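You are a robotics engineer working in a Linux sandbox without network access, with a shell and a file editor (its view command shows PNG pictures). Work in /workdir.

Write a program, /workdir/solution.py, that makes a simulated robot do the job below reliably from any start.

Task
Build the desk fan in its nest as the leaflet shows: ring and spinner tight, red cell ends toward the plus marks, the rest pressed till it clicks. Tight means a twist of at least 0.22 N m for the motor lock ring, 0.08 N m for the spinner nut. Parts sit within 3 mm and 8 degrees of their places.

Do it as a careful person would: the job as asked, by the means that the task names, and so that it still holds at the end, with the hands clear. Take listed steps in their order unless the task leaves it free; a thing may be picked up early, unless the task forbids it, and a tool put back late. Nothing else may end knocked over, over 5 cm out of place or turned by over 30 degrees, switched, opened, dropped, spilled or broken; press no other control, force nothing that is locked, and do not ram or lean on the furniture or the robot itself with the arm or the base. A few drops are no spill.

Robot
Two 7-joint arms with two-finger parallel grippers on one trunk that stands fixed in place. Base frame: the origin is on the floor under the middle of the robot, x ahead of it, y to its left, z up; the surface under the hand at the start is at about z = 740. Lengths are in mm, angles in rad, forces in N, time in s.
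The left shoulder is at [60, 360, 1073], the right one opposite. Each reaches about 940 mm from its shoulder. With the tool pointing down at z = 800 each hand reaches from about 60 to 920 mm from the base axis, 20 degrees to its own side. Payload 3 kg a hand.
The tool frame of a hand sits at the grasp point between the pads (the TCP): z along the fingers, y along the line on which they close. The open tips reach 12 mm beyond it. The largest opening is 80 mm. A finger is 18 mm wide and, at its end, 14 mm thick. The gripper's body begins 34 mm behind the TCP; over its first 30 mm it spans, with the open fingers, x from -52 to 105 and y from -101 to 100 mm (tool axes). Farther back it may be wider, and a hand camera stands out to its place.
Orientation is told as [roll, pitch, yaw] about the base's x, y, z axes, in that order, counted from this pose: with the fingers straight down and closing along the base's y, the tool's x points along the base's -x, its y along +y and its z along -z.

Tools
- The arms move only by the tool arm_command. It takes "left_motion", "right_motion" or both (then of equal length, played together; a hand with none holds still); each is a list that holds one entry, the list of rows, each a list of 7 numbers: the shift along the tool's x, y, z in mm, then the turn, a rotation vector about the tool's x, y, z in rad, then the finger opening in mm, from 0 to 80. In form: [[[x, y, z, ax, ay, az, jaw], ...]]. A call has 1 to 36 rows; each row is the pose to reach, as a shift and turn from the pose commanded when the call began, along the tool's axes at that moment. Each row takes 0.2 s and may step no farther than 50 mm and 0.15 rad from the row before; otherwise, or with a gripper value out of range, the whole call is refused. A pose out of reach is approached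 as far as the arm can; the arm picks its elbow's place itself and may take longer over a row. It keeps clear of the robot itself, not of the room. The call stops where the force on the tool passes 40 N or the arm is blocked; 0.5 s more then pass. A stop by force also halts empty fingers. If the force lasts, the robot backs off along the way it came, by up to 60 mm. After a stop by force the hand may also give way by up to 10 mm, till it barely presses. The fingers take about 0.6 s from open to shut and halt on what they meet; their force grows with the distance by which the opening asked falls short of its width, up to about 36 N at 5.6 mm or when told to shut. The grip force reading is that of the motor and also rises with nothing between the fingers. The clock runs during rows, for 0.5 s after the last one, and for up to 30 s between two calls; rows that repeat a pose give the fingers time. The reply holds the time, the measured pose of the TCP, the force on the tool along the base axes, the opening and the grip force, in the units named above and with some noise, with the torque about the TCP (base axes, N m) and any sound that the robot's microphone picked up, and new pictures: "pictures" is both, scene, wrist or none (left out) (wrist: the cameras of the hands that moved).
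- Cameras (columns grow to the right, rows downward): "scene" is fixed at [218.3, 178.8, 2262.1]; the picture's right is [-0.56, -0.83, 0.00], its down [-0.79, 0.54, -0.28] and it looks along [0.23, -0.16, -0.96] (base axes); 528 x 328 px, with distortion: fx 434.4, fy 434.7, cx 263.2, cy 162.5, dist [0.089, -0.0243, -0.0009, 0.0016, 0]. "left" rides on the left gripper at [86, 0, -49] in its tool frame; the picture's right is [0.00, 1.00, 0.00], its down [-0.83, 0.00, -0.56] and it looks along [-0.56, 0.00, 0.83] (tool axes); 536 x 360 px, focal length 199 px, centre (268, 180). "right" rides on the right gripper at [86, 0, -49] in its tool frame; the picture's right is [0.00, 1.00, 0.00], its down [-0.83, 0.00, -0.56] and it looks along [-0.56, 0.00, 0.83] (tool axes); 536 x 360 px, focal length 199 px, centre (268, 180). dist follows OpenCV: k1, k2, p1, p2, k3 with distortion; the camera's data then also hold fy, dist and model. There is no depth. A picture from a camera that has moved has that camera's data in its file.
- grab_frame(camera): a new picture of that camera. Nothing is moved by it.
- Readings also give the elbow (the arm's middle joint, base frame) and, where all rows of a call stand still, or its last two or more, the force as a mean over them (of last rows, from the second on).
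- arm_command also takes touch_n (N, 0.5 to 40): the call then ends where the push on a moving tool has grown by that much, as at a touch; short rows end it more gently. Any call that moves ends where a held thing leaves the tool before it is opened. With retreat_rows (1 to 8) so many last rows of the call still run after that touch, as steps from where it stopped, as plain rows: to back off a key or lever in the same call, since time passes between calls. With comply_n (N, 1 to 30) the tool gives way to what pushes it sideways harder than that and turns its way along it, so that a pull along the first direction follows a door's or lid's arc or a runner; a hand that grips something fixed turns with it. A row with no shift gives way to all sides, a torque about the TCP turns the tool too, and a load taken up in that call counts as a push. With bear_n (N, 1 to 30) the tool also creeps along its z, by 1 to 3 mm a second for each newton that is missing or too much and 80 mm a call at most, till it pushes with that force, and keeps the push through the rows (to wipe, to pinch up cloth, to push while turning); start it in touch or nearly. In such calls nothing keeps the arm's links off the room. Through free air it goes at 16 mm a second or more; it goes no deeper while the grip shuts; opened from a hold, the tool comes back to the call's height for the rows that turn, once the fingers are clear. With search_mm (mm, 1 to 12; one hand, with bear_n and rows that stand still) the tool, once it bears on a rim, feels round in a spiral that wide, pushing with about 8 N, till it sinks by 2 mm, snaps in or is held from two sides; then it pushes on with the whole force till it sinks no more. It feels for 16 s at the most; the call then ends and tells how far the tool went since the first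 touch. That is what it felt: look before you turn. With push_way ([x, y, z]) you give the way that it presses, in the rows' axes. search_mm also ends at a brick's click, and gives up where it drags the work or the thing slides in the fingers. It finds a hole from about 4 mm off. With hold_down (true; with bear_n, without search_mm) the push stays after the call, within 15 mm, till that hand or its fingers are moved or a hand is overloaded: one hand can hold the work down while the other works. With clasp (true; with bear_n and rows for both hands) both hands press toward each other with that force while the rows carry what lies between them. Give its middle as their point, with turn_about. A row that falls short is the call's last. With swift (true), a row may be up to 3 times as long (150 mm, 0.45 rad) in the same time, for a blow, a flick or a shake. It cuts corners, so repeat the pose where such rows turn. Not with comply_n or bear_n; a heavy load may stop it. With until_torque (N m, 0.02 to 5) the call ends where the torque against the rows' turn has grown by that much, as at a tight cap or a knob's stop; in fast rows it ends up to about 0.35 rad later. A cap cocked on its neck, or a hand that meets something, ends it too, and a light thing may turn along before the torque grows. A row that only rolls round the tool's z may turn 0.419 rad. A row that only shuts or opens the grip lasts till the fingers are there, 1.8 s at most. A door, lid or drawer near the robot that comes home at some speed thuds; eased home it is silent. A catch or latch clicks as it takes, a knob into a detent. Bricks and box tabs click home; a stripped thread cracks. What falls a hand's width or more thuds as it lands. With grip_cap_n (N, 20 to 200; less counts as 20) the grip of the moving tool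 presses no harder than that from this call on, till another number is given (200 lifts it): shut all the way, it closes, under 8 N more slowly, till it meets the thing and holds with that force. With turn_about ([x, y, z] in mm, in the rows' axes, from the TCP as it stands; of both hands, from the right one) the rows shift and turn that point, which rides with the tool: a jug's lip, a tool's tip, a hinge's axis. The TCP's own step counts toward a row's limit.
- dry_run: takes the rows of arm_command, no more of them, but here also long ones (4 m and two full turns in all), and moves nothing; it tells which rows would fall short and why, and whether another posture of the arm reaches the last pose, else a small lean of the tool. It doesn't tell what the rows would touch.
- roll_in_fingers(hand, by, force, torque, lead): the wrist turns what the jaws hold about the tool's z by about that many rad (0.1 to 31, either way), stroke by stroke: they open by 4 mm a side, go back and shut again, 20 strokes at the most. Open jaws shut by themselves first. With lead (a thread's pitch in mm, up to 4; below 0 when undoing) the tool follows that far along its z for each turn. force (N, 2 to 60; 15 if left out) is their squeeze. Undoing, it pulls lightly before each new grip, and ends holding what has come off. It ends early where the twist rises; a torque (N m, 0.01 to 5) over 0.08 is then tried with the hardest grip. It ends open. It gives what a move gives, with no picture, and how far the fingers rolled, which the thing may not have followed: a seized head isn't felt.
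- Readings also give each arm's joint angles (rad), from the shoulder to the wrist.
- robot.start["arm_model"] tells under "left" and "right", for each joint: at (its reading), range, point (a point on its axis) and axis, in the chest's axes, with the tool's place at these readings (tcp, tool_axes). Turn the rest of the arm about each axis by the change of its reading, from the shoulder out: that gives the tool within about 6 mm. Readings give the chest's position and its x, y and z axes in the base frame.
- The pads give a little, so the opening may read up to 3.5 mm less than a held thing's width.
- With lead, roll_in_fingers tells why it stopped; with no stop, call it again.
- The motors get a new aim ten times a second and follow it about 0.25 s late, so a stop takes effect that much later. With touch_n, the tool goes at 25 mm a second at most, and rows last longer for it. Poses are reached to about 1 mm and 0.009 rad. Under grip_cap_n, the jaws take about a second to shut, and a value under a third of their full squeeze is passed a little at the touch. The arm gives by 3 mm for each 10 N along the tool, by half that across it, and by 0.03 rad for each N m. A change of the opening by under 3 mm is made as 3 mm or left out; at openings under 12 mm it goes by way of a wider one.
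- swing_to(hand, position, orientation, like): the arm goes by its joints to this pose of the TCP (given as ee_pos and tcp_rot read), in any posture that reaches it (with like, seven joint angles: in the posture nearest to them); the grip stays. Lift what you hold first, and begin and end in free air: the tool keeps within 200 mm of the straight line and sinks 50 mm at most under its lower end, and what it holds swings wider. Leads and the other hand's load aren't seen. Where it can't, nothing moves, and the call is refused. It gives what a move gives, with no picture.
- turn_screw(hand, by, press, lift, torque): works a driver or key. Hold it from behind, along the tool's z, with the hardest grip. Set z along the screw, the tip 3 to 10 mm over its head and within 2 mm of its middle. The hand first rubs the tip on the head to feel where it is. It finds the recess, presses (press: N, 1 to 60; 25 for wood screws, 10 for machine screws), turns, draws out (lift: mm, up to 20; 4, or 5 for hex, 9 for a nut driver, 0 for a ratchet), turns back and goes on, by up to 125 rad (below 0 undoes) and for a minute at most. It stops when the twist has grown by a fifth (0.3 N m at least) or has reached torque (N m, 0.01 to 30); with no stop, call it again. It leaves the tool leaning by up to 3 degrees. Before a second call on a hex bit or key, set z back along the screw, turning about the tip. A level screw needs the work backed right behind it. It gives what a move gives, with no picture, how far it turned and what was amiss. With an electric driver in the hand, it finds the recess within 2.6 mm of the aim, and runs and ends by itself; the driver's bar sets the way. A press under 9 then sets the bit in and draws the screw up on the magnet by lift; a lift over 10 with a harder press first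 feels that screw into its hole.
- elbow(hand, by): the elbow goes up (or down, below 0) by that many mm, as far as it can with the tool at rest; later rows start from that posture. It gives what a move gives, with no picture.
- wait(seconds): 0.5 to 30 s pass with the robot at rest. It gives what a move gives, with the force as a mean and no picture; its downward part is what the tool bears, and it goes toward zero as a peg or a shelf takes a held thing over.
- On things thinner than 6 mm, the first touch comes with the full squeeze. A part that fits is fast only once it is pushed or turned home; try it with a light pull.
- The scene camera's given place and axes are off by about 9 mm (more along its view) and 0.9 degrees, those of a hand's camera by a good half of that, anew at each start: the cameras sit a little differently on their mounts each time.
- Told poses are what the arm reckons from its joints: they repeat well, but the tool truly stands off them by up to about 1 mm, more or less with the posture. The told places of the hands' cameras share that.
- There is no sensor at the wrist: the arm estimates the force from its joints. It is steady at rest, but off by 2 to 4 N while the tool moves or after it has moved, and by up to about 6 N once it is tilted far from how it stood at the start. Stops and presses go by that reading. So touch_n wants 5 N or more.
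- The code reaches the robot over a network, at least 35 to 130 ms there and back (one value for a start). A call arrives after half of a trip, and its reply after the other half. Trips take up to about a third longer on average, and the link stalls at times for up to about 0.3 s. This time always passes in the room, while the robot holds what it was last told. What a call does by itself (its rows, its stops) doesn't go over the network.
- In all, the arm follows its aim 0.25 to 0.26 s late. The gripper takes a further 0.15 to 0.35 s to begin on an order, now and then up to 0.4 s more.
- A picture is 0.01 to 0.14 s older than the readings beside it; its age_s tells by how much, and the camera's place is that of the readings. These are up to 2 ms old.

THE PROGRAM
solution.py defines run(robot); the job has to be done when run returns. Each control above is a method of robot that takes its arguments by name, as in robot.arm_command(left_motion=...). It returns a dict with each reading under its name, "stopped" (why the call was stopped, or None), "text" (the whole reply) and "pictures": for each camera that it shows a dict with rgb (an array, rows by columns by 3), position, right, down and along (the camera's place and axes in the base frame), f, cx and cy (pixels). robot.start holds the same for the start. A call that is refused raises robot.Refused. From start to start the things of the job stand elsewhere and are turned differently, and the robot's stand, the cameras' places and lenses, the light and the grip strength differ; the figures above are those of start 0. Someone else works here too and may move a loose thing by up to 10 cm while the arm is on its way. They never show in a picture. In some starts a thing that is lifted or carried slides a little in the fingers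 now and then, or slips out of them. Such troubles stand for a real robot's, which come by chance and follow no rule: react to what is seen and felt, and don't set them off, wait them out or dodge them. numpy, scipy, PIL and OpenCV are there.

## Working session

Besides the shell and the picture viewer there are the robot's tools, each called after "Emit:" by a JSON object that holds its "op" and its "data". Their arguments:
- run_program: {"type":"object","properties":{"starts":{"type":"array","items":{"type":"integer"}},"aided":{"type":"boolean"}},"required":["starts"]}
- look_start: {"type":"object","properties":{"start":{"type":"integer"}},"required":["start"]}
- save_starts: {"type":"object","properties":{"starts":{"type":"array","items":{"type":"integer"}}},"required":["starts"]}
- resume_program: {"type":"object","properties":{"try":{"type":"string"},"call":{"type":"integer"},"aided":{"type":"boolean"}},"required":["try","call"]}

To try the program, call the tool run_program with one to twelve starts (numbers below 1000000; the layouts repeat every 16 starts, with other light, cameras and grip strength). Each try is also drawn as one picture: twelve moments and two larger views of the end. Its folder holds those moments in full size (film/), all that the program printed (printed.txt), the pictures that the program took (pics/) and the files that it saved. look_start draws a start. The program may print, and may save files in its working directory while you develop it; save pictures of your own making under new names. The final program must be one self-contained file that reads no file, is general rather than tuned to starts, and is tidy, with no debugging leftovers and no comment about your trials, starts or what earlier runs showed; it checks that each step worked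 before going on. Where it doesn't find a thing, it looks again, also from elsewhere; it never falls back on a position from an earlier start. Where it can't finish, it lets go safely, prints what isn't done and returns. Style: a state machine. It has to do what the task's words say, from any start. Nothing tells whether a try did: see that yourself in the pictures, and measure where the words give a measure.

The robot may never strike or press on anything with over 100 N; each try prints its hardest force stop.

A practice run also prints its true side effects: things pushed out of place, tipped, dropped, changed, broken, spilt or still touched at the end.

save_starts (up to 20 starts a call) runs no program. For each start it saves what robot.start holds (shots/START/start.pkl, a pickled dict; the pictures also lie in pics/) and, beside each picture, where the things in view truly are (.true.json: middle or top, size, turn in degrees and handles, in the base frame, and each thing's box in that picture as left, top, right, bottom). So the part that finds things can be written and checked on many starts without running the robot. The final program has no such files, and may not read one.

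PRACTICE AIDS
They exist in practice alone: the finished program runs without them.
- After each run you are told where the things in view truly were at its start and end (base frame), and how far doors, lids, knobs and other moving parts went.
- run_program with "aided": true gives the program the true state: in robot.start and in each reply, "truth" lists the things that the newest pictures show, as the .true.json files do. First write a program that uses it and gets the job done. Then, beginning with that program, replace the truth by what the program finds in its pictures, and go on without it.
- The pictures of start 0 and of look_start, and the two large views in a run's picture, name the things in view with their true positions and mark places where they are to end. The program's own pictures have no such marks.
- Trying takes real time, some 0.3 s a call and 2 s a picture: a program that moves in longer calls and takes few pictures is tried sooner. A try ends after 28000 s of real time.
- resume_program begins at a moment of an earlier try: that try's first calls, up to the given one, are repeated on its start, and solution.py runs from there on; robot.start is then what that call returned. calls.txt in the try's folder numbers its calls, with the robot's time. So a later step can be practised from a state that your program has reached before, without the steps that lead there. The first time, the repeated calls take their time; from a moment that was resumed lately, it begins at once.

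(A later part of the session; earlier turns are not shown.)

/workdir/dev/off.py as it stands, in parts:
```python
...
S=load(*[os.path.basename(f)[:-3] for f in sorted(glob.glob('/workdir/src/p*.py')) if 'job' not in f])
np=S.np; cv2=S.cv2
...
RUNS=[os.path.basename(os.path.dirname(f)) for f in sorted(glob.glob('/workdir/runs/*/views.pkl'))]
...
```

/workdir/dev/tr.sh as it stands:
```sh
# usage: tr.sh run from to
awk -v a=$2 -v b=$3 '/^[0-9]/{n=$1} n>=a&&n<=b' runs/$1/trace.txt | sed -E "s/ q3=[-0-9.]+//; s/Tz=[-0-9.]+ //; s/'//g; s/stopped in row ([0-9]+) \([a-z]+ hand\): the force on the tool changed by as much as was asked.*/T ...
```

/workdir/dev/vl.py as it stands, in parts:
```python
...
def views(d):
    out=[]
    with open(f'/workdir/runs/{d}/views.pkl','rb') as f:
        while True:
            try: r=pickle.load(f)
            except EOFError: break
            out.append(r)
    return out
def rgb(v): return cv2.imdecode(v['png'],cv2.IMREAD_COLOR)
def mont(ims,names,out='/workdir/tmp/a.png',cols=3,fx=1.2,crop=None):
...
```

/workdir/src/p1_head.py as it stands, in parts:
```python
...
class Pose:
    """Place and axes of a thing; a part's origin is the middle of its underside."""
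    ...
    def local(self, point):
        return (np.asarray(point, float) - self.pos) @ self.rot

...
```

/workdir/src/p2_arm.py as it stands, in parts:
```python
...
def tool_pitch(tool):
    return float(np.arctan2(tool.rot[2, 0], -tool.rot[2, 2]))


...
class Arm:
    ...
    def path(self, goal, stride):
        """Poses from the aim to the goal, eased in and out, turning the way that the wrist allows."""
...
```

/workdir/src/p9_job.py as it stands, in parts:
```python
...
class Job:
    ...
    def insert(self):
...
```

```bash
cd /workdir && for r in 012_start0 012_start3 012_start11; do echo == $r; grep -E 'cell|cover|knob|board|centre' runs/$r/trace.txt | grep -vE 'n=0' | sed -E "s/ q3=[-0-9.]+//; s/Tz=[-0-9.]+ //; s/'//g; s/stopped in row ([0-9]+) \([a-z]+ hand\): the force on the tool changed by as much as was asked.*/TOUCH\1/" | grep -vE ' pick:' | grep -E 'bear_n|snap|pop|touch' | cut -c1-200 | head -50; done
```

```text
== 012_start0
260 insert:centre_cap l t=737.8 n=5 {touch_n: 7} p=[685.3, 29.6, 842.8] r=[0.003, -0.004, -1.304] F=[-0.6, 0.3, 2.9] w=28.9 H=1.2 
261 insert:centre_cap l t=739.6 n=6 {bear_n: 8} p=[685.4, 29.4, 842.7] r=[0.005, -0.006, -1.304] F=[-0.3, -0.1, 6.8] w=28.9 H=1.1 
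262 insert:centre_cap l t=741.8 n=8 {bear_n: 14} p=[685.5, 29.2, 841.9] r=[0.005, -0.006, -1.304] F=[-2.2, 1.9, 14.0] w=28.9 H=0.3 heard: snap
282 insert:battery_cell l t=772.9 n=6 {touch_n: 7} p=[559.5, -29.6, 776.0] r=[0.14, 0.002, -1.574] F=[-1.7, -0.4, 2.1] w=16.7 H=7.2 
283 insert:battery_cell l t=774.7 n=6 {bear_n: 6} p=[560.3, -29.2, 774.0] r=[0.14, 0.002, -1.574] F=[-1.7, 0.6, 5.0] w=16.7 H=5.2 
290 press:battery_cell l t=787.2 n=10 {bear_n: 8} p=[561.8, -28.9, 784.3] r=[-0.004, -0.002, -0.002] F=[0.3, -0.6, 6.7] w=0.0 
291 press:battery_cell l t=789.4 n=8 {bear_n: 22} p=[562.7, -29.1, 780.3] r=[-0.002, -0.005, -0.002] F=[-2.4, 3.2, 21.5] w=0.0 heard: snap
334 insert:battery_cell r t=873.5 n=6 {touch_n: 7} p=[559.7, 88.7, 775.9] r=[-0.14, 0.001, 1.573] F=[-1.0, 0.7, -2.2] w=16.7 H=7.4 
335 insert:battery_cell r t=875.4 n=6 {bear_n: 6} p=[559.6, 88.6, 771.3] r=[-0.142, 0.001, 1.573] F=[-3.1, 0.1, 4.7] w=16.7 H=2.8 
342 press:battery_cell r t=888.9 n=10 {bear_n: 8} p=[562.5, 87.8, 779.9] r=[0.002, -0.009, -0.005] F=[0.2, -0.7, 6.0] w=0.0 heard: snap
343 press:battery_cell r t=891.1 n=8 {bear_n: 22} p=[562.7, 88.0, 779.6] r=[0.0, -0.009, -0.005] F=[-4.4, -5.9, 21.8] w=0.0 
359 insert:speed_board r t=917.4 n=6 {touch_n: 7} p=[560.8, 28.9, 780.1] r=[-0.003, -0.007, -0.002] F=[-2.0, 0.8, -0.2] w=5.1 H=-0.1 
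360 insert:speed_board r t=919.2 n=6 {bear_n: 8} p=[561.2, 29.2, 779.7] r=[-0.002, -0.005, -0.002] F=[-3.7, -2.0, 9.0] w=5.1 H=-0.5 
361 insert:speed_board r t=921.4 n=8 {bear_n: 12} p=[561.5, 29.0, 779.6] r=[-0.002, -0.005, -0.002] F=[-4.3, -2.9, 11.4] w=5.1 H=-0.6 
366 press:speed_board r t=930.1 n=10 {bear_n: 8} p=[560.9, 28.9, 798.6] r=[0.004, 0.0, 0.005] F=[-1.1, 0.1, 8.7] w=0.0 
367 press:speed_board r t=932.4 n=8 {bear_n: 30} p=[562.6, 29.2, 798.4] r=[0.003, -0.005, 0.005] F=[-2.0, -5.4, 29.2] w=0.0 
384 insert:foot_cover l t=963.4 n=9 {touch_n: 7} p=[561.0, -37.7, 782.8] r=[-0.005, 0.002, -1.571] F=[-0.7, -1.4, 4.4] w=47.3 H=1.8 
385 insert:foot_cover l t=965.2 n=6 {bear_n: 8} p=[561.3, -37.8, 782.6] r=[-0.004, 0.0, -1.569] F=[-1.5, -0.5, 7.6] w=47.3 H=1.5 
392 press:foot_cover l t=977.9 n=10 {bear_n: 8} p=[562.2, 51.8, 789.5] r=[-0.004, -0.004, -0.002] F=[-0.9, 1.2, 8.0] w=0.0 
393 press:foot_cover l t=980.1 n=8 {bear_n: 30} p=[562.0, 51.3, 788.3] r=[-0.004, -0.005, -0.002] F=[-9.5, 7.4, 30.9] w=0.0 heard: snap
409 insert:speed_knob l t=1004.6 n=7 {touch_n: 7} p=[561.6, 29.6, 793.8] r=[0.0, -0.002, -0.525] F=[-1.5, 0.3, 2.4] w=23.2 H=0.7 
410 insert:speed_knob l t=1006.4 n=6 {bear_n: 8} p=[561.7, 29.3, 793.6] r=[0.009, 0.002, -0.523] F=[-0.8, 0.2, 8.8] w=23.2 H=0.5 
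411 insert:speed_knob l t=1008.6 n=8 {bear_n: 14} p=[562.1, 29.3, 792.6] r=[0.009, 0.002, -0.525] F=[-2.5, 2.0, 13.3] w=23.2 H=-0.5 heard: snap
== 012_start3
289 insert:centre_cap r t=793.4 n=5 {touch_n: 7} p=[734.5, -20.1, 841.9] r=[0.003, -0.003, 1.309] F=[-0.2, 1.4, 2.8] w=28.8 H=-0.2 
290 insert:centre_cap r t=795.2 n=6 {bear_n: 8} p=[735.8, -19.5, 841.4] r=[0.002, -0.003, 1.309] F=[-2.7, -1.0, 8.0] w=28.8 H=-0.7 
291 insert:centre_cap r t=797.5 n=8 {bear_n: 14} p=[735.3, -19.9, 840.3] r=[-0.002, -0.003, 1.309] F=[-4.2, -1.5, 14.2] w=28.8 H=-1.8 heard: snap
292 insert:centre_cap r t=799.4 n=3  p=[735.1, -19.7, 840.3] r=[-0.002, -0.003, 1.309] F=[-1.0, 0.1, 1.4] w=41.8 H=-1.8 heard: pop
306 set_down:battery_cell r t=823.9 n=7 {touch_n: 6} p=[770.3, -259.6, 758.8] r=[0.005, 0.004, -1.029] F=[-0.2, 0.8, 2.2] w=16.8 H=0.6 TOUCH7
325 insert:battery_cell r t=855.2 n=6 {touch_n: 7} p=[610.2, -79.2, 775.8] r=[-0.14, -0.002, 1.573] F=[-0.5, 1.1, 2.8] w=17.0 H=7.3 
326 insert:battery_cell r t=857.0 n=6 {bear_n: 6} p=[610.0, -79.2, 774.5] r=[-0.141, -0.002, 1.573] F=[-1.4, -0.1, 4.5] w=17.0 H=6.0 
333 press:battery_cell r t=869.6 n=10 {bear_n: 8} p=[612.2, -79.3, 786.3] r=[0.002, -0.005, -0.005] F=[-0.6, -0.6, 8.7] w=0.0 
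334 press:battery_cell r t=871.9 n=8 {bear_n: 22} p=[612.9, -79.1, 781.1] r=[0.0, -0.005, -0.005] F=[-7.7, -2.9, 21.6] w=0.0 heard: snap
350 insert:battery_cell r t=899.4 n=6 {touch_n: 7} p=[609.5, 39.6, 776.0] r=[-0.14, 0.002, 1.571] F=[-0.3, -0.5, 2.2] w=17.0 H=7.2 
351 insert:battery_cell r t=901.2 n=6 {bear_n: 6} p=[610.3, 39.4, 773.9] r=[-0.141, 0.0, 1.571] F=[0.3, 0.6, 4.0] w=17.0 H=5.1 
358 press:battery_cell r t=913.7 n=10 {bear_n: 8} p=[612.3, 38.8, 786.4] r=[0.0, 0.0, 0.0] F=[-0.5, 0.0, 7.9] w=0.0 
359 press:battery_cell r t=915.9 n=8 {bear_n: 22} p=[613.0, 39.0, 781.1] r=[0.0, -0.002, 0.002] F=[-3.3, -4.0, 19.6] w=0.0 heard: snap
374 set_down:speed_board r t=940.4 n=6 {touch_n: 6} p=[810.3, -319.7, 768.2] r=[0.002, 0.45, 2.869] F=[-1.3, -0.1, 3.3] w=5.3 H=-0.2 TOUCH6
413 insert:speed_board r t=1019.5 n=6 {touch_n: 7} p=[609.9, -20.0, 781.4] r=[0.003, -0.002, -0.002] F=[-1.8, 0.8, 2.2] w=5.3 H=0.2 
414 insert:speed_board r t=1021.3 n=6 {bear_n: 8} p=[610.3, -19.7, 780.9] r=[0.003, -0.002, -0.002] F=[-2.7, -0.8, 6.5] w=5.3 H=-0.3 
415 insert:speed_board r t=1023.5 n=8 {bear_n: 12} p=[610.7, -19.3, 780.8] r=[0.005, -0.005, -0.002] F=[-2.9, -1.0, 11.8] w=5.3 H=-0.4 
420 press:speed_board r t=1032.2 n=10 {bear_n: 8} p=[611.1, -20.2, 800.1] r=[0.005, -0.003, 0.005] F=[-1.6, 0.7, 8.0] w=0.0 
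421 press:speed_board r t=1034.4 n=8 {bear_n: 30} p=[614.5, -19.9, 799.9] r=[0.005, -0.011, 0.003] F=[-2.8, -4.5, 30.4] w=0.0 
441 insert:foot_cover l t=1073.1 n=9 {touch_n: 7} p=[611.0, -88.0, 782.0] r=[0.0, 0.005, -1.574] F=[-1.9, -0.8, 3.0] w=47.5 H=1.5 TOUCH9
442 insert:foot_cover l t=1075.0 n=6 {bear_n: 8} p=[611.7, -88.7, 781.5] r=[0.0, 0.005, -1.571] F=[-3.3, 1.0, 7.6] w=47.5 H=1.0 
449 press:foot_cover l t=1087.5 n=10 {bear_n: 8} p=[611.4, 1.4, 790.3] r=[0.0, -0.002, 0.0] F=[-3.8, 0.0, 7.4] w=0.0 
450 press:foot_cover l t=1089.8 n=8 {bear_n: 30} p=[611.7, 1.4, 788.8] r=[-0.003, -0.005, 0.0] F=[-12.4, 5.4, 30.5] w=0.0 heard: snap
466 insert:speed_knob l t=1113.7 n=8 {touch_n: 7} p=[611.5, -19.9, 801.8] r=[0.004, 0.002, -0.26] F=[-1.5, 1.1, 1.1] w=23.3 H=9.0 TOUCH6
467 insert:speed_knob l t=1115.5 n=6 {bear_n: 8} p=[612.3, -20.3, 801.4] r=[0.003, -0.002, -0.258] F=[-1.2, 2.7, 8.0] w=23.3 H=8.6 
468 insert:speed_knob l t=1118.1 n=6 {bear_n: 8, search_mm: 4} p=[612.0, -20.2, 794.1] r=[-0.002, -0.001, -0.26] F=[-2.0, -0.3, 4.6] w=23.3 H=1.3 the left tool went since the first touch: [0.0, 0.0, -
469 insert:speed_knob l t=1120.3 n=8 {bear_n: 14} p=[613.0, -20.5, 793.9] r=[-0.002, -0.003, -0.258] F=[-5.4, 1.7, 13.9] w=23.3 H=1.1 
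474 press:speed_knob l t=1129.5 n=10 {bear_n: 8} p=[611.4, -20.5, 806.1] r=[-0.002, -0.004, 0.002] F=[-2.9, 0.7, 8.2] w=0.0 
475 press:speed_knob l t=1131.7 n=8 {bear_n: 25} p=[612.8, -20.8, 805.1] r=[-0.002, -0.004, 0.003] F=[-8.4, 6.0, 25.4] w=0.0 heard: snap
== 012_start11
```

```bash
cd /workdir && python3 - <<'E'
import cv2,glob
im=cv2.imread('runs/012_start0/film.png'); print(im.shape)
E
ls runs/012_start0/film | head -20; cat runs/012_start0/printed.txt | tail -5 | cut -c1-300
```

```text
(1000, 1280, 3)
00_0s.png
01_26s.png
02_59s.png
03_82s.png
04_106s.png
05_133s.png
06_263s.png
07_329s.png
08_518s.png
09_637s.png
10_874s.png
11_1021s.png
battery cell: the part slipped out of the fingers
  RAISED battery cell [561.0, -30.0, 759.0] 1 [-124.  -59.   10.]
The fan is built.
clock 1021.1 calls 418
```

```bash
cd /workdir && for r in runs/01[0-2]*; do echo == $r; grep -E '(insert|press):retaining' $r/trace.txt | grep -E 'bear_n|heard' | sed -E "s/ q3=[-0-9.]+//; s/Tz=[-0-9.]+ //; s/'//g; s/r=\[[^]]*\] //; s/t=[0-9.]+ //; s/:retaining_cap//" | cut -c1-130 | head -14; done 2>/dev/null | head -120
```

```text
== runs/010_start41
== runs/010_start57
== runs/010_start9
== runs/011_start2
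== runs/011_start8
175 insert l n=6 {bear_n: 8} p=[697.6, 191.6, 806.2] F=[2.4, 0.2, 7.9] w=15.0 H=0.4 
176 insert l n=8 {bear_n: 12} p=[697.6, 192.0, 804.9] F=[0.7, 1.6, 12.9] w=15.0 H=-0.9 heard: snap
194 insert l n=6 {bear_n: 8} p=[698.0, 67.5, 817.4] F=[4.4, -0.7, 8.3] w=14.5 H=11.3 
195 insert l n=6 {bear_n: 8, search_mm: 4} p=[707.4, 64.3, 811.4] F=[-0.4, 0.9, 6.6] w=14.5 H=5.3 the left tool went since the fir
196 insert l n=8 {bear_n: 12} p=[708.4, 63.3, 810.6] F=[1.6, -1.5, 10.8] w=14.5 H=4.5 
== runs/012_start0
180 insert l n=6 {bear_n: 8} p=[747.2, 91.2, 805.0] F=[-1.6, 0.8, 7.7] w=15.0 H=-0.5 
181 insert l n=8 {bear_n: 12} p=[747.9, 91.9, 803.5] F=[-2.9, 1.9, 12.5] w=15.0 H=-2.0 heard: snap
203 insert r n=6 {bear_n: 8} p=[746.9, -31.4, 810.4] F=[-8.0, -1.4, 7.6] w=15.0 H=4.9 
204 insert r n=8 {bear_n: 12} p=[746.1, -31.5, 803.3] F=[-10.3, -4.6, 12.1] w=15.0 H=-2.2 heard: snap
223 insert l n=6 {bear_n: 8} p=[621.5, 94.4, 805.2] F=[-1.1, 0.8, 9.7] w=15.0 H=-0.5 
224 insert l n=8 {bear_n: 12} p=[621.4, 94.6, 804.3] F=[-4.7, 3.0, 13.0] w=15.0 H=-1.4 heard: snap
242 insert l n=6 {bear_n: 8} p=[624.6, -31.5, 806.2] F=[-0.9, 0.7, 7.0] w=14.8 H=0.5 
243 insert l n=8 {bear_n: 12} p=[624.6, -31.1, 805.6] F=[-2.1, 2.2, 11.3] w=14.8 H=-0.1 heard: snap
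== runs/012_start1
194 insert l n=6 {bear_n: 8} p=[697.5, 191.0, 805.1] F=[-1.9, 1.6, 7.9] w=15.0 H=-0.3 
195 insert l n=8 {bear_n: 12} p=[698.8, 192.6, 803.1] F=[-1.5, 3.3, 12.0] w=15.0 H=-2.3 heard: snap
218 insert r n=6 {bear_n: 8} p=[697.5, 68.9, 805.0] F=[-1.3, -2.1, 7.7] w=15.0 H=-0.5 
219 insert r n=8 {bear_n: 12} p=[697.1, 68.7, 804.1] F=[-5.1, -4.8, 11.1] w=15.0 H=-1.4 heard: snap
238 insert l n=6 {bear_n: 8} p=[573.6, 191.9, 805.0] F=[-2.4, 1.4, 7.3] w=15.0 H=-1.3 heard: snap
239 insert l n=8 {bear_n: 12} p=[573.6, 191.9, 805.0] F=[-3.0, 1.1, 11.0] w=15.0 H=-1.3 
257 insert l n=6 {bear_n: 8} p=[573.9, 68.1, 804.3] F=[-2.8, -0.9, 7.9] w=15.0 H=-1.2 heard: snap
258 insert l n=8 {bear_n: 12} p=[573.9, 68.1, 804.3] F=[-3.1, 0.3, 11.8] w=15.0 H=-1.2 
== runs/012_start11
== runs/012_start3
206 insert l n=6 {bear_n: 8} p=[796.8, 41.2, 806.8] F=[-2.8, -0.2, 8.0] w=15.1 H=-0.8 
207 insert l n=8 {bear_n: 12} p=[796.7, 41.6, 805.7] F=[-3.8, 2.3, 12.1] w=15.1 H=-1.9 heard: snap
231 insert r n=6 {bear_n: 8} p=[796.4, -80.8, 807.3] F=[-1.3, -1.0, 7.5] w=15.1 H=0.1 
232 insert r n=8 {bear_n: 12} p=[796.5, -80.9, 806.3] F=[-3.0, -1.6, 11.2] w=15.1 H=-0.9 heard: snap
251 insert l n=6 {bear_n: 8} p=[674.0, 41.6, 805.4] F=[-3.4, 1.3, 8.0] w=15.1 H=-0.2 
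252 insert l n=8 {bear_n: 12} p=[673.8, 41.9, 804.3] F=[-5.9, 2.6, 13.6] w=15.1 H=-1.3 heard: snap
271 insert r n=6 {bear_n: 8} p=[674.2, -81.8, 805.1] F=[-2.7, -2.2, 7.9] w=14.9 H=-0.6 
272 insert r n=8 {bear_n: 12} p=[674.3, -81.9, 804.0] F=[-4.1, -3.6, 11.9] w=14.9 H=-1.7 heard: snap
== runs/012_start5
== runs/012_start8
178 insert l n=6 {bear_n: 8} p=[697.6, 191.4, 804.7] F=[3.3, 0.1, 7.9] w=15.0 H=-0.1 
179 insert l n=8 {bear_n: 12} p=[697.3, 191.7, 803.4] F=[0.1, 1.4, 10.7] w=15.0 H=-1.4 heard: snap
197 insert l n=6 {bear_n: 8} p=[696.9, 68.0, 804.8] F=[0.8, -0.7, 7.6] w=14.8 H=-0.2 
198 insert l n=8 {bear_n: 12} p=[698.5, 66.7, 802.4] F=[1.2, -2.3, 12.2] w=14.8 H=-2.6 heard: snap
216 insert l n=6 {bear_n: 8} p=[573.5, 191.6, 805.1] F=[1.9, -1.3, 7.6] w=15.1 H=-0.7 
217 insert l n=8 {bear_n: 12} p=[573.2, 191.3, 804.1] F=[-2.0, -0.3, 11.3] w=15.1 H=-1.7 heard: snap
235 insert l n=6 {bear_n: 8} p=[573.8, 68.4, 805.5] F=[-1.1, -0.6, 9.1] w=15.0 H=0.9 
236 insert l n=8 {bear_n: 12} p=[573.6, 68.0, 804.6] F=[-1.7, 0.0, 11.1] w=15.0 H=0.0 heard: snap
```

```bash
cd /workdir && cat dev/vl.py tmp/t_ref.py; grep -h 'left the tool' runs/*/trace.txt | cut -c1-330; grep -l 'left the tool' runs/*/trace.txt
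```

```text
import pickle,cv2,numpy as np
def views(d):
    out=[]
    with open(f'/workdir/runs/{d}/views.pkl','rb') as f:
        while True:
            try: r=pickle.load(f)
            except EOFError: break
            out.append(r)
    return out
def rgb(v): return cv2.imdecode(v['png'],cv2.IMREAD_COLOR)
def mont(ims,names,out='/workdir/tmp/a.png',cols=3,fx=1.2,crop=None):
    L=[]
    for im,n in zip(ims,names):
        im=np.ascontiguousarray(im[...,::-1])
        if crop: im=im[crop[1]:crop[3],crop[0]:crop[2]]
        im=cv2.resize(im,None,fx=fx,fy=fx,interpolation=cv2.INTER_CUBIC); cv2.putText(im,str(n),(5,16),0,0.5,(0,255,255),1); L.append(im)
    while len(L)%cols: L.append(np.zeros_like(L[0]))
    cv2.imwrite(out,np.vstack([np.hstack(L[i:i+cols]) for i in range(0,len(L),cols)]))
import sys; sys.path.insert(0,'dev')
from off import *
R={}
for d in RUNS:
    if d.startswith('013'): continue
    A,V=run_views(d,lambda i,r:r['tag'].startswith(('approach','pick','insert')))
    for i,v in enumerate(V):
        if not v.tag.startswith('pick'): continue
        name=v.tag.split(':')[1].replace('_',' '); k=KIND[name]; vs=[w for w in V[i-2:i] if w.tag.startswith('approach')]
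        t=min([t for t in vs[-1].truth if t['name']==name],key=lambda t:S.apart(t['centre'],v.tool.pos)); tp=true_pose(t)
        c=S.cells(tp.pos+[3,-2,0]); n=int(k.radius/2.5)+20; grid=S.GRID[max(c[0]-n,0):c[0]+n,c[1]-n:c[1]+n]
        ok=np.linalg.norm(grid-tp.pos,axis=2)<25
        row=[]
        for views,kinds in ((vs[:1],[k]),(vs,[k]),(vs,[q for q in S.KINDS if q.name==name])):
            P=S.inspect(views,kinds,tp.pos+[3,-2,0]); P=[P] if P else []
            if not P: row.append(None); print('none',d,name,len(views)); continue
            p=P[0]; row.append(p)
            if p.kind is not k: print('fallen?',d,name,p.kind.fallen,round(p.evidence,2),round(row[1].evidence,2))
        if row[0] and row[1]:
            p=row[1]; ax=S.heading(S.tool_yaw(v.tool)); side=np.cross(S.UP,ax)
            cen=S.Pose(p.pose.pos-side*(side@(p.pose.pos-v.tool.pos)),p.pose.rot)
            q=S.align([v],k,cen,[ax],False); q2=S.align([v],k,cen,None,False)
            R.setdefault(name,[]).append([(row[0].pose.pos-p.pose.pos)@ax,(p.pose.pos-tp.pos)@ax,(p.pose.pos-tp.pos)@side,(q.pos-p.pose.pos)@ax,(q2.pos-cen.pos)@side,S.wrap(p.pose.yaw-tp.yaw,k.symmetry)*57.3 if k.symmetry else 0,row[0].evidence,p.evidence])
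print('first-both x | err x | err y | pick-both x | pick y | yaw | ev1 ev2')
for n,a in R.items():
    a=np.array(a); print(f'{n:16}{len(a):3}',*[f'{a[:,i].mean():5.2f}±{a[:,i].std():.2f}' for i in range(6)],np.round(a[:,6:].min(axis=0),2))
306 carry:battery_cell r t=816.3 n=7  p=[684.7, -173.7, 813.6] r=[0.002, 0.003, 1.59] F=[1.0, 0.9, -2.8] Tz=-0.25 w=0.0 q3=0.831 H=44.5 stopped in row 5 (right hand): the held thing left the tool; the commanded pose is now the measured one
runs/012_start0/trace.txt
```

```bash
cd /workdir && cat > tmp/t_slide.py <<'E'
import sys; sys.path.insert(0,'dev')
from off import *
from vl import views
for d in RUNS:
    vs=views(d); print('==',d,len(vs),sorted({v['tag'].split(':')[0] for v in vs}))
v=views('014_start7')[30]; print(v.keys()); print(v['truth'][:2])
E
python3 tmp/t_slide.py
```

```text
== 011_start2 86 ['approach', 'calibrate', 'check', 'choose', 'insert', 'pick', 'recover', 'survey']
== 011_start8 57 ['approach', 'calibrate', 'check', 'choose', 'insert', 'pick', 'survey']
== 012_start0 113 ['approach', 'calibrate', 'check', 'choose', 'insert', 'pick', 'recover', 'survey']
== 012_start1 107 ['approach', 'calibrate', 'check', 'choose', 'insert', 'pick', 'survey']
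== 012_start11 99 ['approach', 'calibrate', 'check', 'choose', 'insert', 'pick', 'survey']
== 012_start3 124 ['approach', 'calibrate', 'check', 'choose', 'insert', 'pick', 'recover', 'survey']
== 012_start5 81 ['approach', 'calibrate', 'check', 'insert', 'pick', 'survey']
== 012_start8 100 ['approach', 'calibrate', 'check', 'choose', 'insert', 'pick', 'survey']
== 013_start10 88 ['approach', 'calibrate', 'dropped', 'pick', 'survey']
== 013_start12 95 ['approach', 'calibrate', 'dropped', 'pick', 'survey']
== 013_start13 78 ['approach', 'calibrate', 'dropped', 'pick', 'survey']
== 013_start14 93 ['approach', 'calibrate', 'dropped', 'pick', 'survey']
== 013_start15 95 ['approach', 'calibrate', 'dropped', 'pick', 'survey']
== 013_start2 94 ['approach', 'calibrate', 'dropped', 'hand', 'pick', 'survey']
== 013_start4 85 ['approach', 'calibrate', 'dropped', 'pick', 'survey']
== 013_start6 95 ['approach', 'calibrate', 'dropped', 'pick', 'survey']
== 013_start7 88 ['approach', 'calibrate', 'dropped', 'pick', 'survey']
== 013_start9 94 ['approach', 'calibrate', 'dropped', 'pick', 'survey']
== 014_start14 138 ['approach', 'calibrate', 'insert', 'locate', 'measure', 'pick', 'survey']
== 014_start7 140 ['approach', 'calibrate', 'insert', 'locate', 'measure', 'pick', 'survey']
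dict_keys(['stopped', 'clock', 'left_ee_pos', 'left_tcp_rot', 'left_ft_force', 'left_torque', 'left_grip_width', 'left_grasp_force', 'left_joint angles', 'left_elbow', 'right_ee_pos', 'right_tcp_rot', 'right_ft_force', 'right_torque', 'right_grip_width', 'right_grasp_force', 'right_joint angles', 'right_elbow', "left joints allow a turn about the tool's z of", 'chest position', 'chest axes', 'truth', 'pic', 'hand', 'tag', 'png', 'hold', 'ndone', 'ncall', 'fan', 'part'])
[{'name': 'fan motor', 'centre': [685.0, 179.0, 799.0], 'size': [28.0, 34.0, 58.0], 'yaw': 90.0, 'tilt': 0, 'foot_top_z': [770.0, 829.0]}, {'name': 'fan propeller', 'centre': [702.0, -30.0, 750.0], 'size': [118.0, 122.0, 21.0], 'yaw': -75.0, 'tilt': 0, 'foot_top_z': [740.0, 761.0]}]
```

```bash
cd /workdir && cat > tmp/t_slide.py <<'E'
import sys; sys.path.insert(0,'dev')
from off import *
from vl import views
from scipy.spatial.transform import Rotation as Rot
def tool(r):
    h=r['hand']; return S.Pose(np.array(r[h+'_ee_pos'],float),Rot.from_euler('xyz',r[h+'_tcp_rot']).as_matrix()@S.TOOL_DOWN)
for d in RUNS:
    if d.startswith('013'): continue
    vs=views(d); last=None
    for i,r in enumerate(vs):
        st,name=r['tag'].split(':'); name=name.replace('_',' ')
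        if st not in('pick','insert'): continue
        T=tool(r); ts=[t for t in r.get('truth',[]) if t['name']==name]
        if not ts: continue
        t=min(ts,key=lambda t:np.linalg.norm(np.array(t['centre'])-T.pos)); loc=T.local(t['centre'])
        if st=='pick': last=(name,loc,t)
        elif last and last[0]==name:
            dd=loc-last[1]
            if np.linalg.norm(dd)>1.3 or t['tilt']>1 and 'cell' not in name and abs(S.tool_pitch(T))<0.05: print(d,i,name,np.round(dd,1),t['tilt'],round(S.tool_pitch(T),2))
            last=None
E
python3 tmp/t_slide.py
```

```text
011_start8 51 retaining cap [ 1.  -0.1  0. ] 3 0.0
012_start0 101 speed board [-0.1  1.6 -0.4] 0 -0.01
012_start0 106 foot cover [-0.3  0.4  2.8] 2 0.0
012_start3 122 speed knob [-0.  -0.8  1.1] 0 0.0
012_start5 23 fan motor [ 1.1 -0.9 -0.1] 0 -0.0
012_start8 56 retaining cap [0.5 0.6 1.1] 0 -0.0
014_start7 100 retaining cap [-0.4 -0.7 -1. ] 1 0.0
```

```bash
cd /workdir && cat > tmp/t_slide2.py <<'E'
import sys; sys.path.insert(0,'dev')
from off import *
from vl import views,rgb
ims=[];names=[]
for d,i in (('011_start8',51),('012_start0',106),('012_start3',122),('012_start8',56),('014_start7',100)):
    vs=views(d); j=max(k for k in range(i) if vs[k]['tag'].startswith('pick'))
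    a,b=rgb(vs[j]),rgb(vs[i])
    for im,n in ((a,f'{d} {j}'),(b,i),(np.dstack([a[...,1],b[...,1],b[...,1]]),'overlay')): ims.append(im); names.append(n)
mont(ims,names,cols=3,fx=3,crop=(200,95,336,195))
E
python3 tmp/t_slide2.py
```

```text
(no output)
```

View /workdir/tmp/a.png

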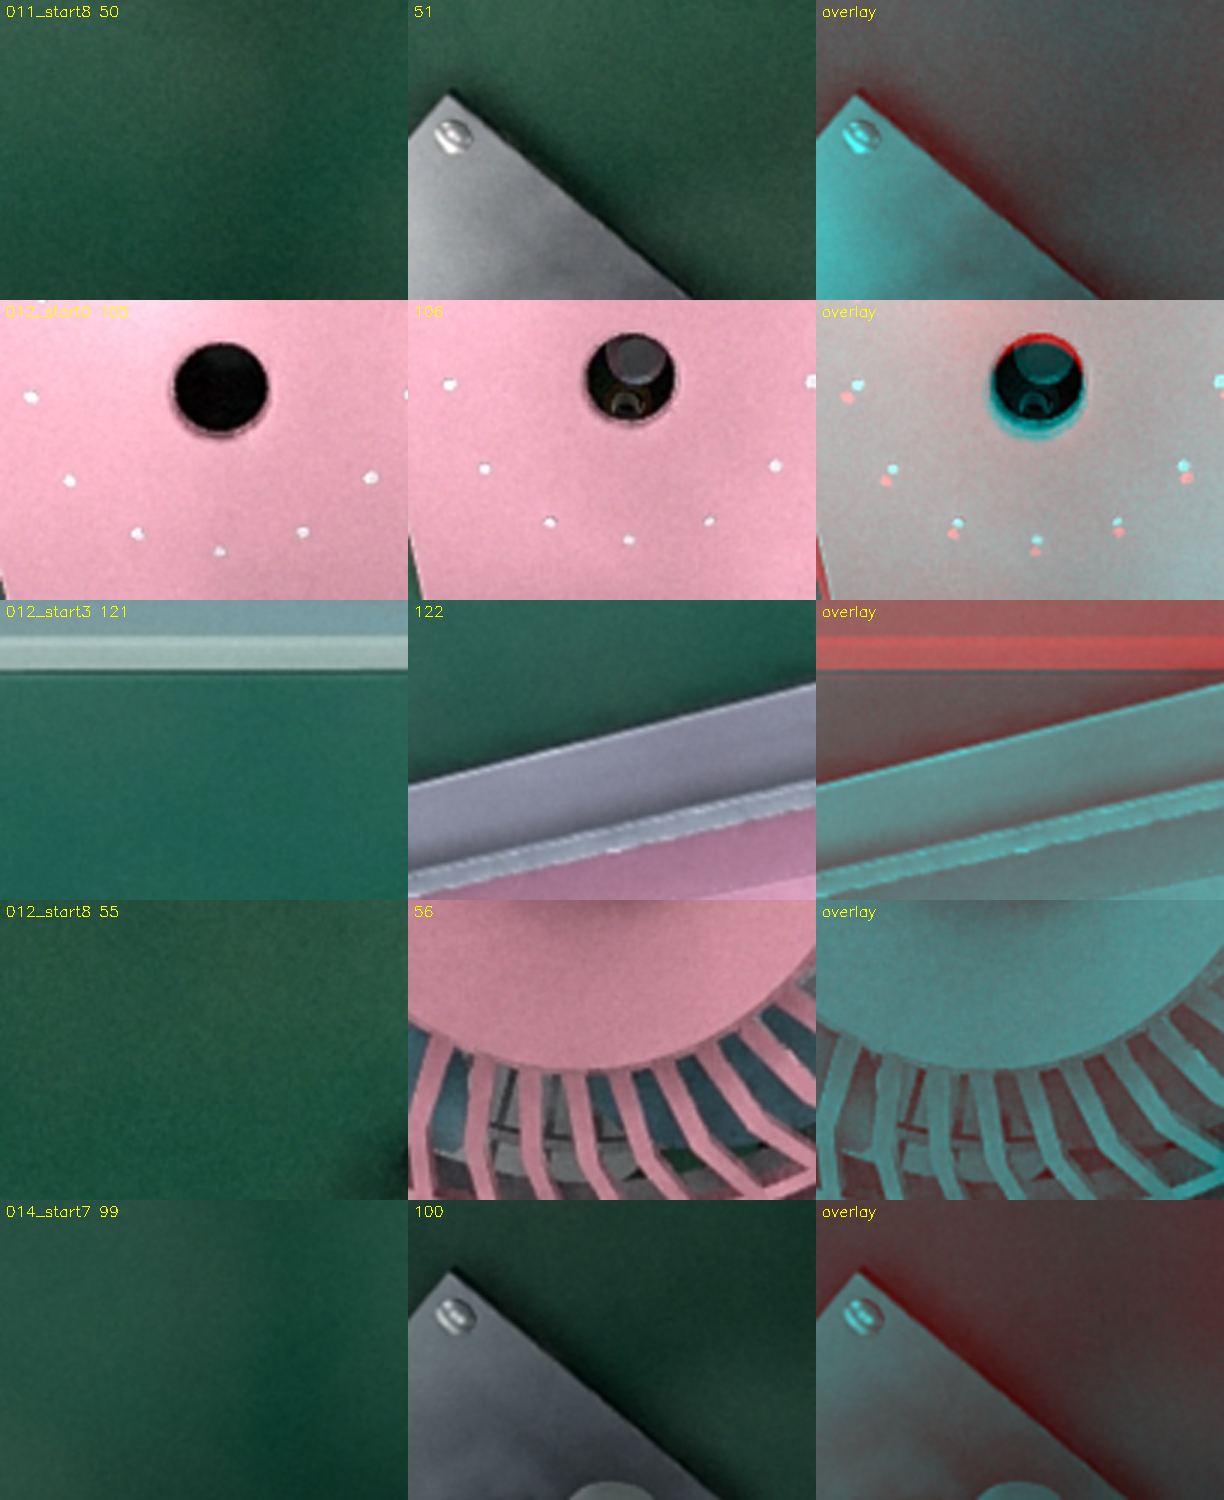

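```bash
cd /workdir && sed -i 's/crop=(200,95,336,195)/crop=(200,225,336,315)/' tmp/t_slide2.py && python3 tmp/t_slide2.py
```

```text
(no output)
```

View /workdir/tmp/a.png

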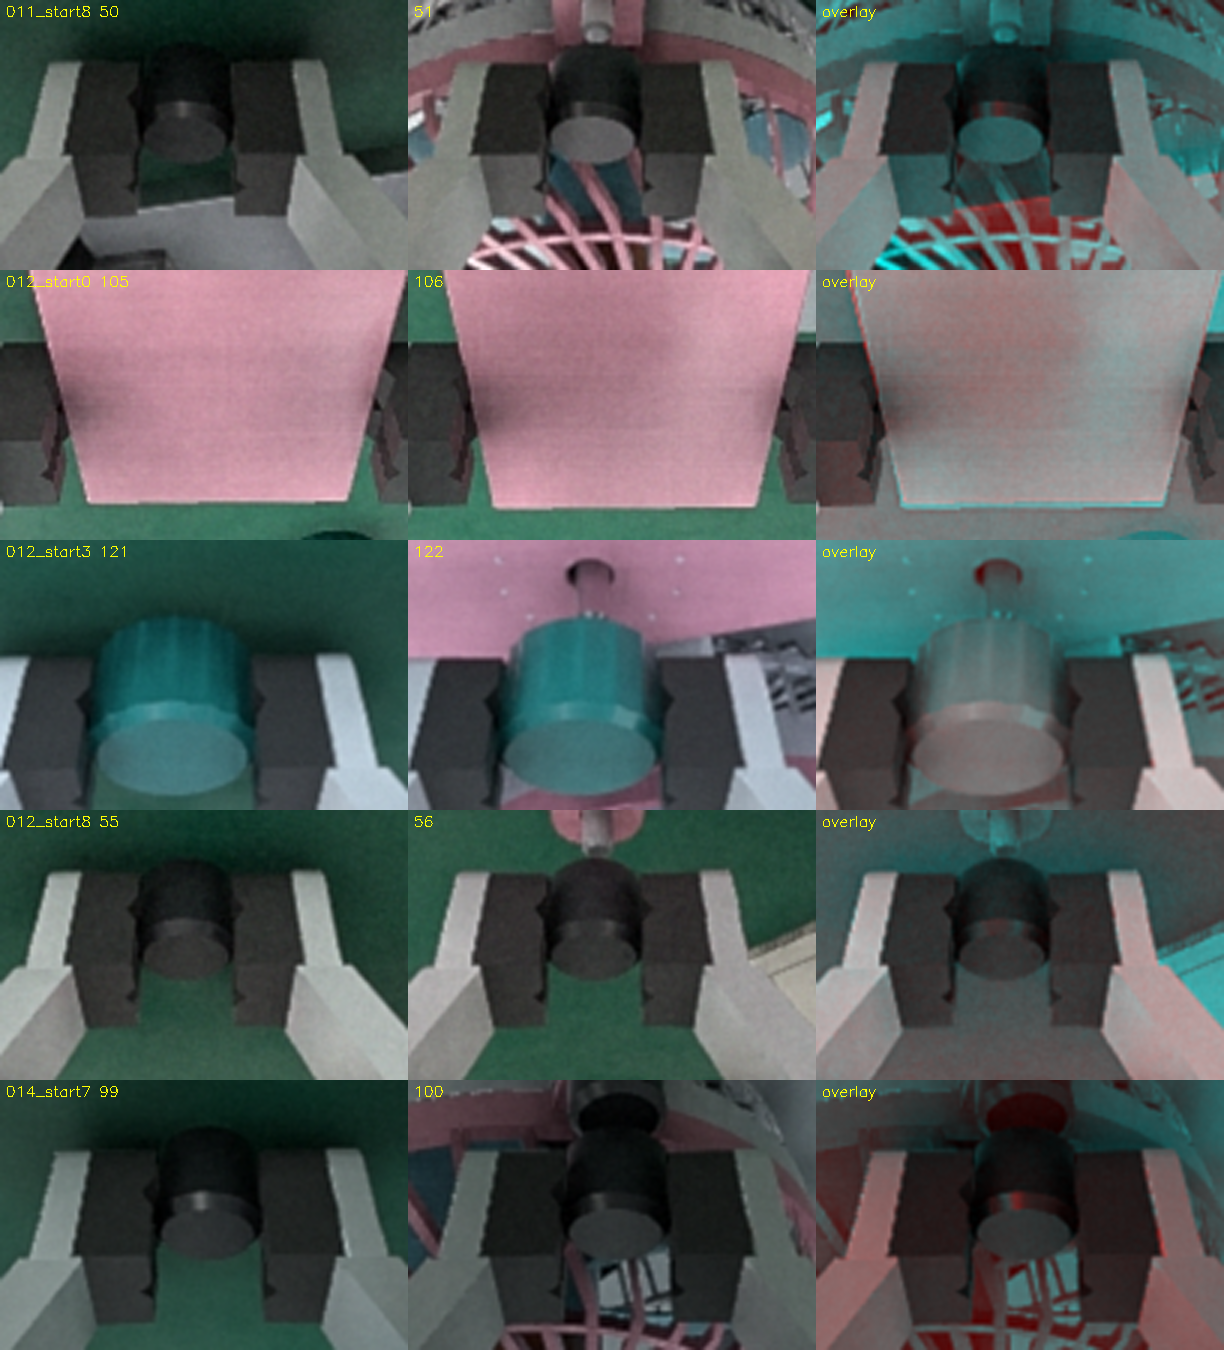

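```bash
cd /workdir && cat dev/collect.py | head -60; cat > tmp/t_drop.py <<'E'
import sys; sys.path.insert(0,'dev')
from off import *
from vl import views
for d in RUNS:
    if not d.startswith('013'): continue
    vs=views(d); out=[]; seen=None
    for i,r in enumerate(vs):
        st,name=(r['tag'].split(':')+[''])[:2]; name=name.replace('_',' ')
        if st!='dropped' or name==seen: continue
        seen=name
        ts=[t for t in r.get('truth',[]) if t['name']==name]
        out.append(f"{i}:{name[-6:]}"+str([t['tilt'] for t in ts]))
    print(d,*out)
E
python3 tmp/t_drop.py; grep -n -B3 -A3 'SETBACK\|slip' runs/011_start2/trace.txt | cut -c1-220 | head -40; cat runs/011_start2/printed.txt | cut -c1-200 | tail; grep -l -i 'slip\|left the tool' runs/*/printed.txt runs/*/calls.txt
```

```text
def run(robot):
    global JOB
    JOB=J=DevJob(robot); n=int(os.getcwd().split('start')[-1]); rng=np.random.default_rng(n)
    J.tag=lambda: J.state+':'+J.what
    J.what='x'
    try:
        J.survey(); J.calibrate()
        L,R=J.arms
        if n==2:
            J.state='hand'
            L.park(); R.park()
            L.move(tool_at([560,170,1040],-PI/2,-0.75))
            for yaw in (0,PI/2,PI/4,2.6):
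                R.move(tool_at([560,-110,960],yaw)); o=J.link.reply
                L.move(L.aim,look=True); J.sight.view(L)
            L.park(); R.park()
        for kind in KINDS:
            J.what=kind.name.replace(' ','_')
            try:
                part=[p for p in J.parts if p.kind is kind][0]
                ps=picks(J.arms,part,J.terrain(without=part),False)
                if not ps: continue
                J.plan=plan=ps[0]; plan.goal=part.pose; arm=J.use(plan.arm)
                if J.approach() is not State.PICK: continue
                J.pick(); J.state='drop'
                if n%2==0:
                    d=heading(rng.uniform(0,6.28))*rng.choice([0,25])
                    arm.lift(rng.uniform(45,95),stride=20)
                    a=arm.aim; arm.jaw=plan.grip.width+8; J.hold=None
                    try: arm.play([Pose(a.pos+d*k*0.5+UP*10*k,a.rot) for k in range(1,6)])
                    except Setback: pass
                else:
                    arm.lift(100,stride=20); a=arm.aim
                    arm.move(tool_at(a.pos,tool_yaw(a),1.35)); arm.lift(-25)
                    J.hold=None; arm.grip(plan.grip.width+12); arm.lift(60); arm.move(tool_at(arm.aim.pos,tool_yaw(a)))
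                arm.rise(TRAVEL); J.state='dropped'
                t=tool_at(at_height(part.pose.pos,TRAVEL)+40*heading(tool_yaw(a)),tool_yaw(a))
                if arm.strain(t)+J.terrain().crowding(t,80)==np.inf: t=arm.aim
                arm.move(t,jaw=80,look=True); v=J.sight.view(arm)
                c=[t for t in v['truth'] if t['name']==kind.name and apart(t['centre'],part.pose.pos)<130]
                if c:
                    t=min(c,key=lambda t:apart(t['centre'],part.pose.pos)); print(kind.name[-6:],t['tilt'],round(apart(t['centre'],part.pose.pos)),end='; ')
                    part.pose=Pose(at_height(t['centre'],TABLE),spin(np.radians(t['yaw'])))
                    for ahead,h in((60,75),(0,65)):
                        J.look(arm,part.pose.pos,tool_yaw(a),0,ahead,h+(30 if kind in(GUARD,MOTOR,PROPELLER,COVER) else 0))
                else: print(kind.name,'gone',end='; ')
            except Setback as e:
                print(kind.name,e,end='; '); J.hold=None; arm.grip(min(80,arm.opening+20)); arm.rise(TRAVEL)
        J.what='after'
        import io,contextlib
        with contextlib.redirect_stdout(io.StringIO()): J.survey()
    except Exception: print(traceback.format_exc()[-600:])
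013_start10 23: motor[0] 29:k ring[0] 35:peller[0] 41:er nut[0] 47: guard[0] 53:ng cap[0, 0, 0, 0] 59:re cap[0] 65: board[0] 71: cover[0] 77:d knob[0]
013_start12 24: motor[0] 30:k ring[0] 36:peller[0] 42:er nut[0] 48: guard[0] 54:ng cap[0, 0, 0, 0] 60:re cap[0] 66:y cell[0, 0] 72: board[0] 78: cover[0] 84:d knob[0]
013_start13 23: motor[90] 29:k ring[0] 35:peller[0] 41:er nut[0] 47: guard[0] 57:y cell[90, 0] 63: board[0]
013_start14 24: motor[0] 30:k ring[0] 36:peller[0] 42:er nut[0] 48: guard[0] 54:ng cap[180, 0, 0, 0] 58:re cap[0] 64:y cell[1, 0] 70: board[0] 76: cover[0] 82:d knob[180]
013_start15 24: motor[90] 30:k ring[0] 36:peller[0] 42:er nut[180] 48: guard[168] 54:ng cap[180, 0, 0, 0] 60:re cap[180] 66:y cell[90, 0] 72: board[0] 78: cover[0] 84:d knob[180]
013_start2 28: motor[0] 34:k ring[0] 40:peller[0] 46:er nut[0] 52: guard[0] 58:ng cap[0, 0, 0, 0] 64:re cap[0] 70:y cell[2, 0] 76: board[0] 83:d knob[0]
013_start4 23: motor[0] 29:k ring[0] 36:er nut[0] 42: guard[0] 48:ng cap[0, 0, 0, 0] 54:re cap[180] 60:y cell[13, 0] 68: cover[0] 74:d knob[0]
013_start6 24: motor[0] 30:k ring[0] 36:peller[0] 42:er nut[90] 48: guard[0] 54:ng cap[0, 0, 0, 0] 60:re cap[0] 66:y cell[1, 0] 72: board[0] 78: cover[0] 84:d knob[0]
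013_start7 23: motor[90] 29:k ring[0] 35:peller[0] 41:er nut[180] 47: guard[6] 53:ng cap[0, 0, 0, 0] 59:re cap[180] 65: board[0] 71: cover[0] 77:d knob[180]
013_start9 24: motor[90] 30:k ring[180] 36:peller[0] 42:er nut[180] 48: guard[7] 54:ng cap[180, 0, 0, 0] 59:re cap[180] 65:y cell[90, 0] 71: board[121] 77: cover[0] 83:d knob[180]
  RAISED {'name': 'fan propeller', 'centre': [639.0, 80.0, 788.0], 'size': [118.0, 122.0, 21.0], 'yaw': -4.0, 'tilt': 0, 'foot_top_z': [778.0, 799.0]} [ 4.  0. 38.]
fan propeller: it is nowhere to be seen
  RAISED {'name': 'fan propeller', 'centre': [639.0, 80.0, 788.0], 'size': [118.0, 122.0, 21.0], 'yaw': -4.0, 'tilt': 0, 'foot_top_z': [778.0, 799.0]} [ 4.  0. 38.]
fan propeller: it is nowhere to be seen
  RAISED {'name': 'fan propeller', 'centre': [639.0, 80.0, 788.0], 'size': [118.0, 122.0, 21.0], 'yaw': -4.0, 'tilt': 0, 'foot_top_z': [778.0, 799.0]} [ 4.  0. 38.]
fan propeller: it is nowhere to be seen
  RAISED {'name': 'fan propeller', 'centre': [639.0, 80.0, 788.0], 'size': [118.0, 122.0, 21.0], 'yaw': -4.0, 'tilt': 0, 'foot_top_z': [778.0, 799.0]} [ 4.  0. 38.]
fan propeller: it is nowhere to be seen
Not done: fan propeller, spinner nut, front guard, retaining cap, retaining cap, retaining cap, retaining cap, centre cap, battery cell, battery cell, speed board, foot cover, speed knob
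clock 482.2 calls 179
runs/010_start57/printed.txt
runs/012_start0/printed.txt
```

```bash
cd /workdir && grep -n -B4 -A2 -i 'slip\|left the tool' runs/010_start57/printed.txt | cut -c1-260 | head -40; sh dev/tr.sh 012_start0 300 312 260
```

```text
1-motor gripped t=15.0 p=[424.8, 283.8, 768.7] r=[0.002, -0.002, -1.711] F=[1.6, -0.6, 0.6] Tz=-0.01 w=27.2 
2:   STOP 16.4 stopped in row 5 (left hand): the held thing left the tool; the commanded pose is now the measured one
3-motor hover t=22.2 p=[535.1, 130.6, 796.7] r=[0.005, 0.002, -0.002] F=[0.6, -0.4, 0.9] Tz=0.09 w=0.0 
4-motor bear 5 {} t=24.7 p=[534.7, 130.2, 787.6] r=[0.004, 0.002, -0.002] F=[0.6, -0.5, 1.2] Tz=0.14 w=0.0 
300 approach:battery_cell r t=808.1 n=3 {pictures: wrist} p=[683.5, -113.9, 800.5] r=[0.002, -0.003, 1.585] F=[-2.0, 1.1, -0.8] w=79.4 
301 approach:battery_cell r t=809.5 n=3 {pictures: wrist} p=[684.8, -174.8, 790.0] r=[0.002, -0.003, 1.585] F=[-1.1, 0.1, -0.4] w=79.4 
302 pick:battery_cell r t=810.8 n=1  p=[685.1, -173.9, 775.9] r=[-0.003, 0.0, 1.59] F=[-0.2, 1.9, -0.8] w=33.6 
303 pick:battery_cell r t=812.4 n=5 {touch_n: 12} p=[685.1, -174.4, 762.9] r=[-0.002, 0.0, 1.59] F=[-0.6, 1.1, 0.7] w=33.6 
304 pick:battery_cell r t=813.2 n=1 {touch_n: 12} p=[685.4, -174.6, 757.9] r=[-0.003, 0.0, 1.59] F=[0.0, 0.1, 1.3] w=33.6 
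305 pick:battery_cell r t=814.8 n=3 {pictures: wrist} p=[684.9, -174.1, 758.0] r=[0.0, 0.005, 1.59] F=[0.0, 0.7, 0.2] w=16.7 
306 carry:battery_cell r t=816.3 n=7  p=[684.7, -173.7, 813.6] r=[0.002, 0.003, 1.59] F=[1.0, 0.9, -2.8] w=0.0 H=44.5 stopped in row 5 (right hand): the held thing left the tool; the commanded pose is now the measured one
307 recover:battery_cell r t=817.9 n=3  p=[684.5, -173.7, 813.6] r=[0.0, 0.003, 1.59] F=[1.1, 0.2, -2.5] w=30.0 
308 recover:battery_cell r t=819.0 n=2  p=[684.4, -173.5, 889.9] r=[0.0, 0.003, 1.59] F=[-0.7, 1.7, -0.2] w=30.0 
309 recover:battery_cell r t=820.6 n=2 {pictures: wrist} p=[684.4, -173.1, 890.1] r=[0.0, 0.003, 1.59] F=[-0.7, 1.7, 0.1] w=80.0 
310 survey:battery_cell r t=821.6 n=1  p=[684.3, -173.2, 930.1] r=[0.0, 0.003, 1.59] F=[0.8, 1.8, 0.4] w=80.0 
311 survey:battery_cell r t=825.2 n=14  p=[399.9, -560.0, 1050.3] r=[0.004, 0.002, 0.0] F=[1.5, 0.6, -0.9] w=80.0 
312 survey:battery_cell l t=827.2 n=7 {pictures: wrist} p=[450.5, 429.4, 1029.2] r=[0.0, 0.307, 0.0] F=[-0.8, 0.1, 1.9] w=79.4 
```

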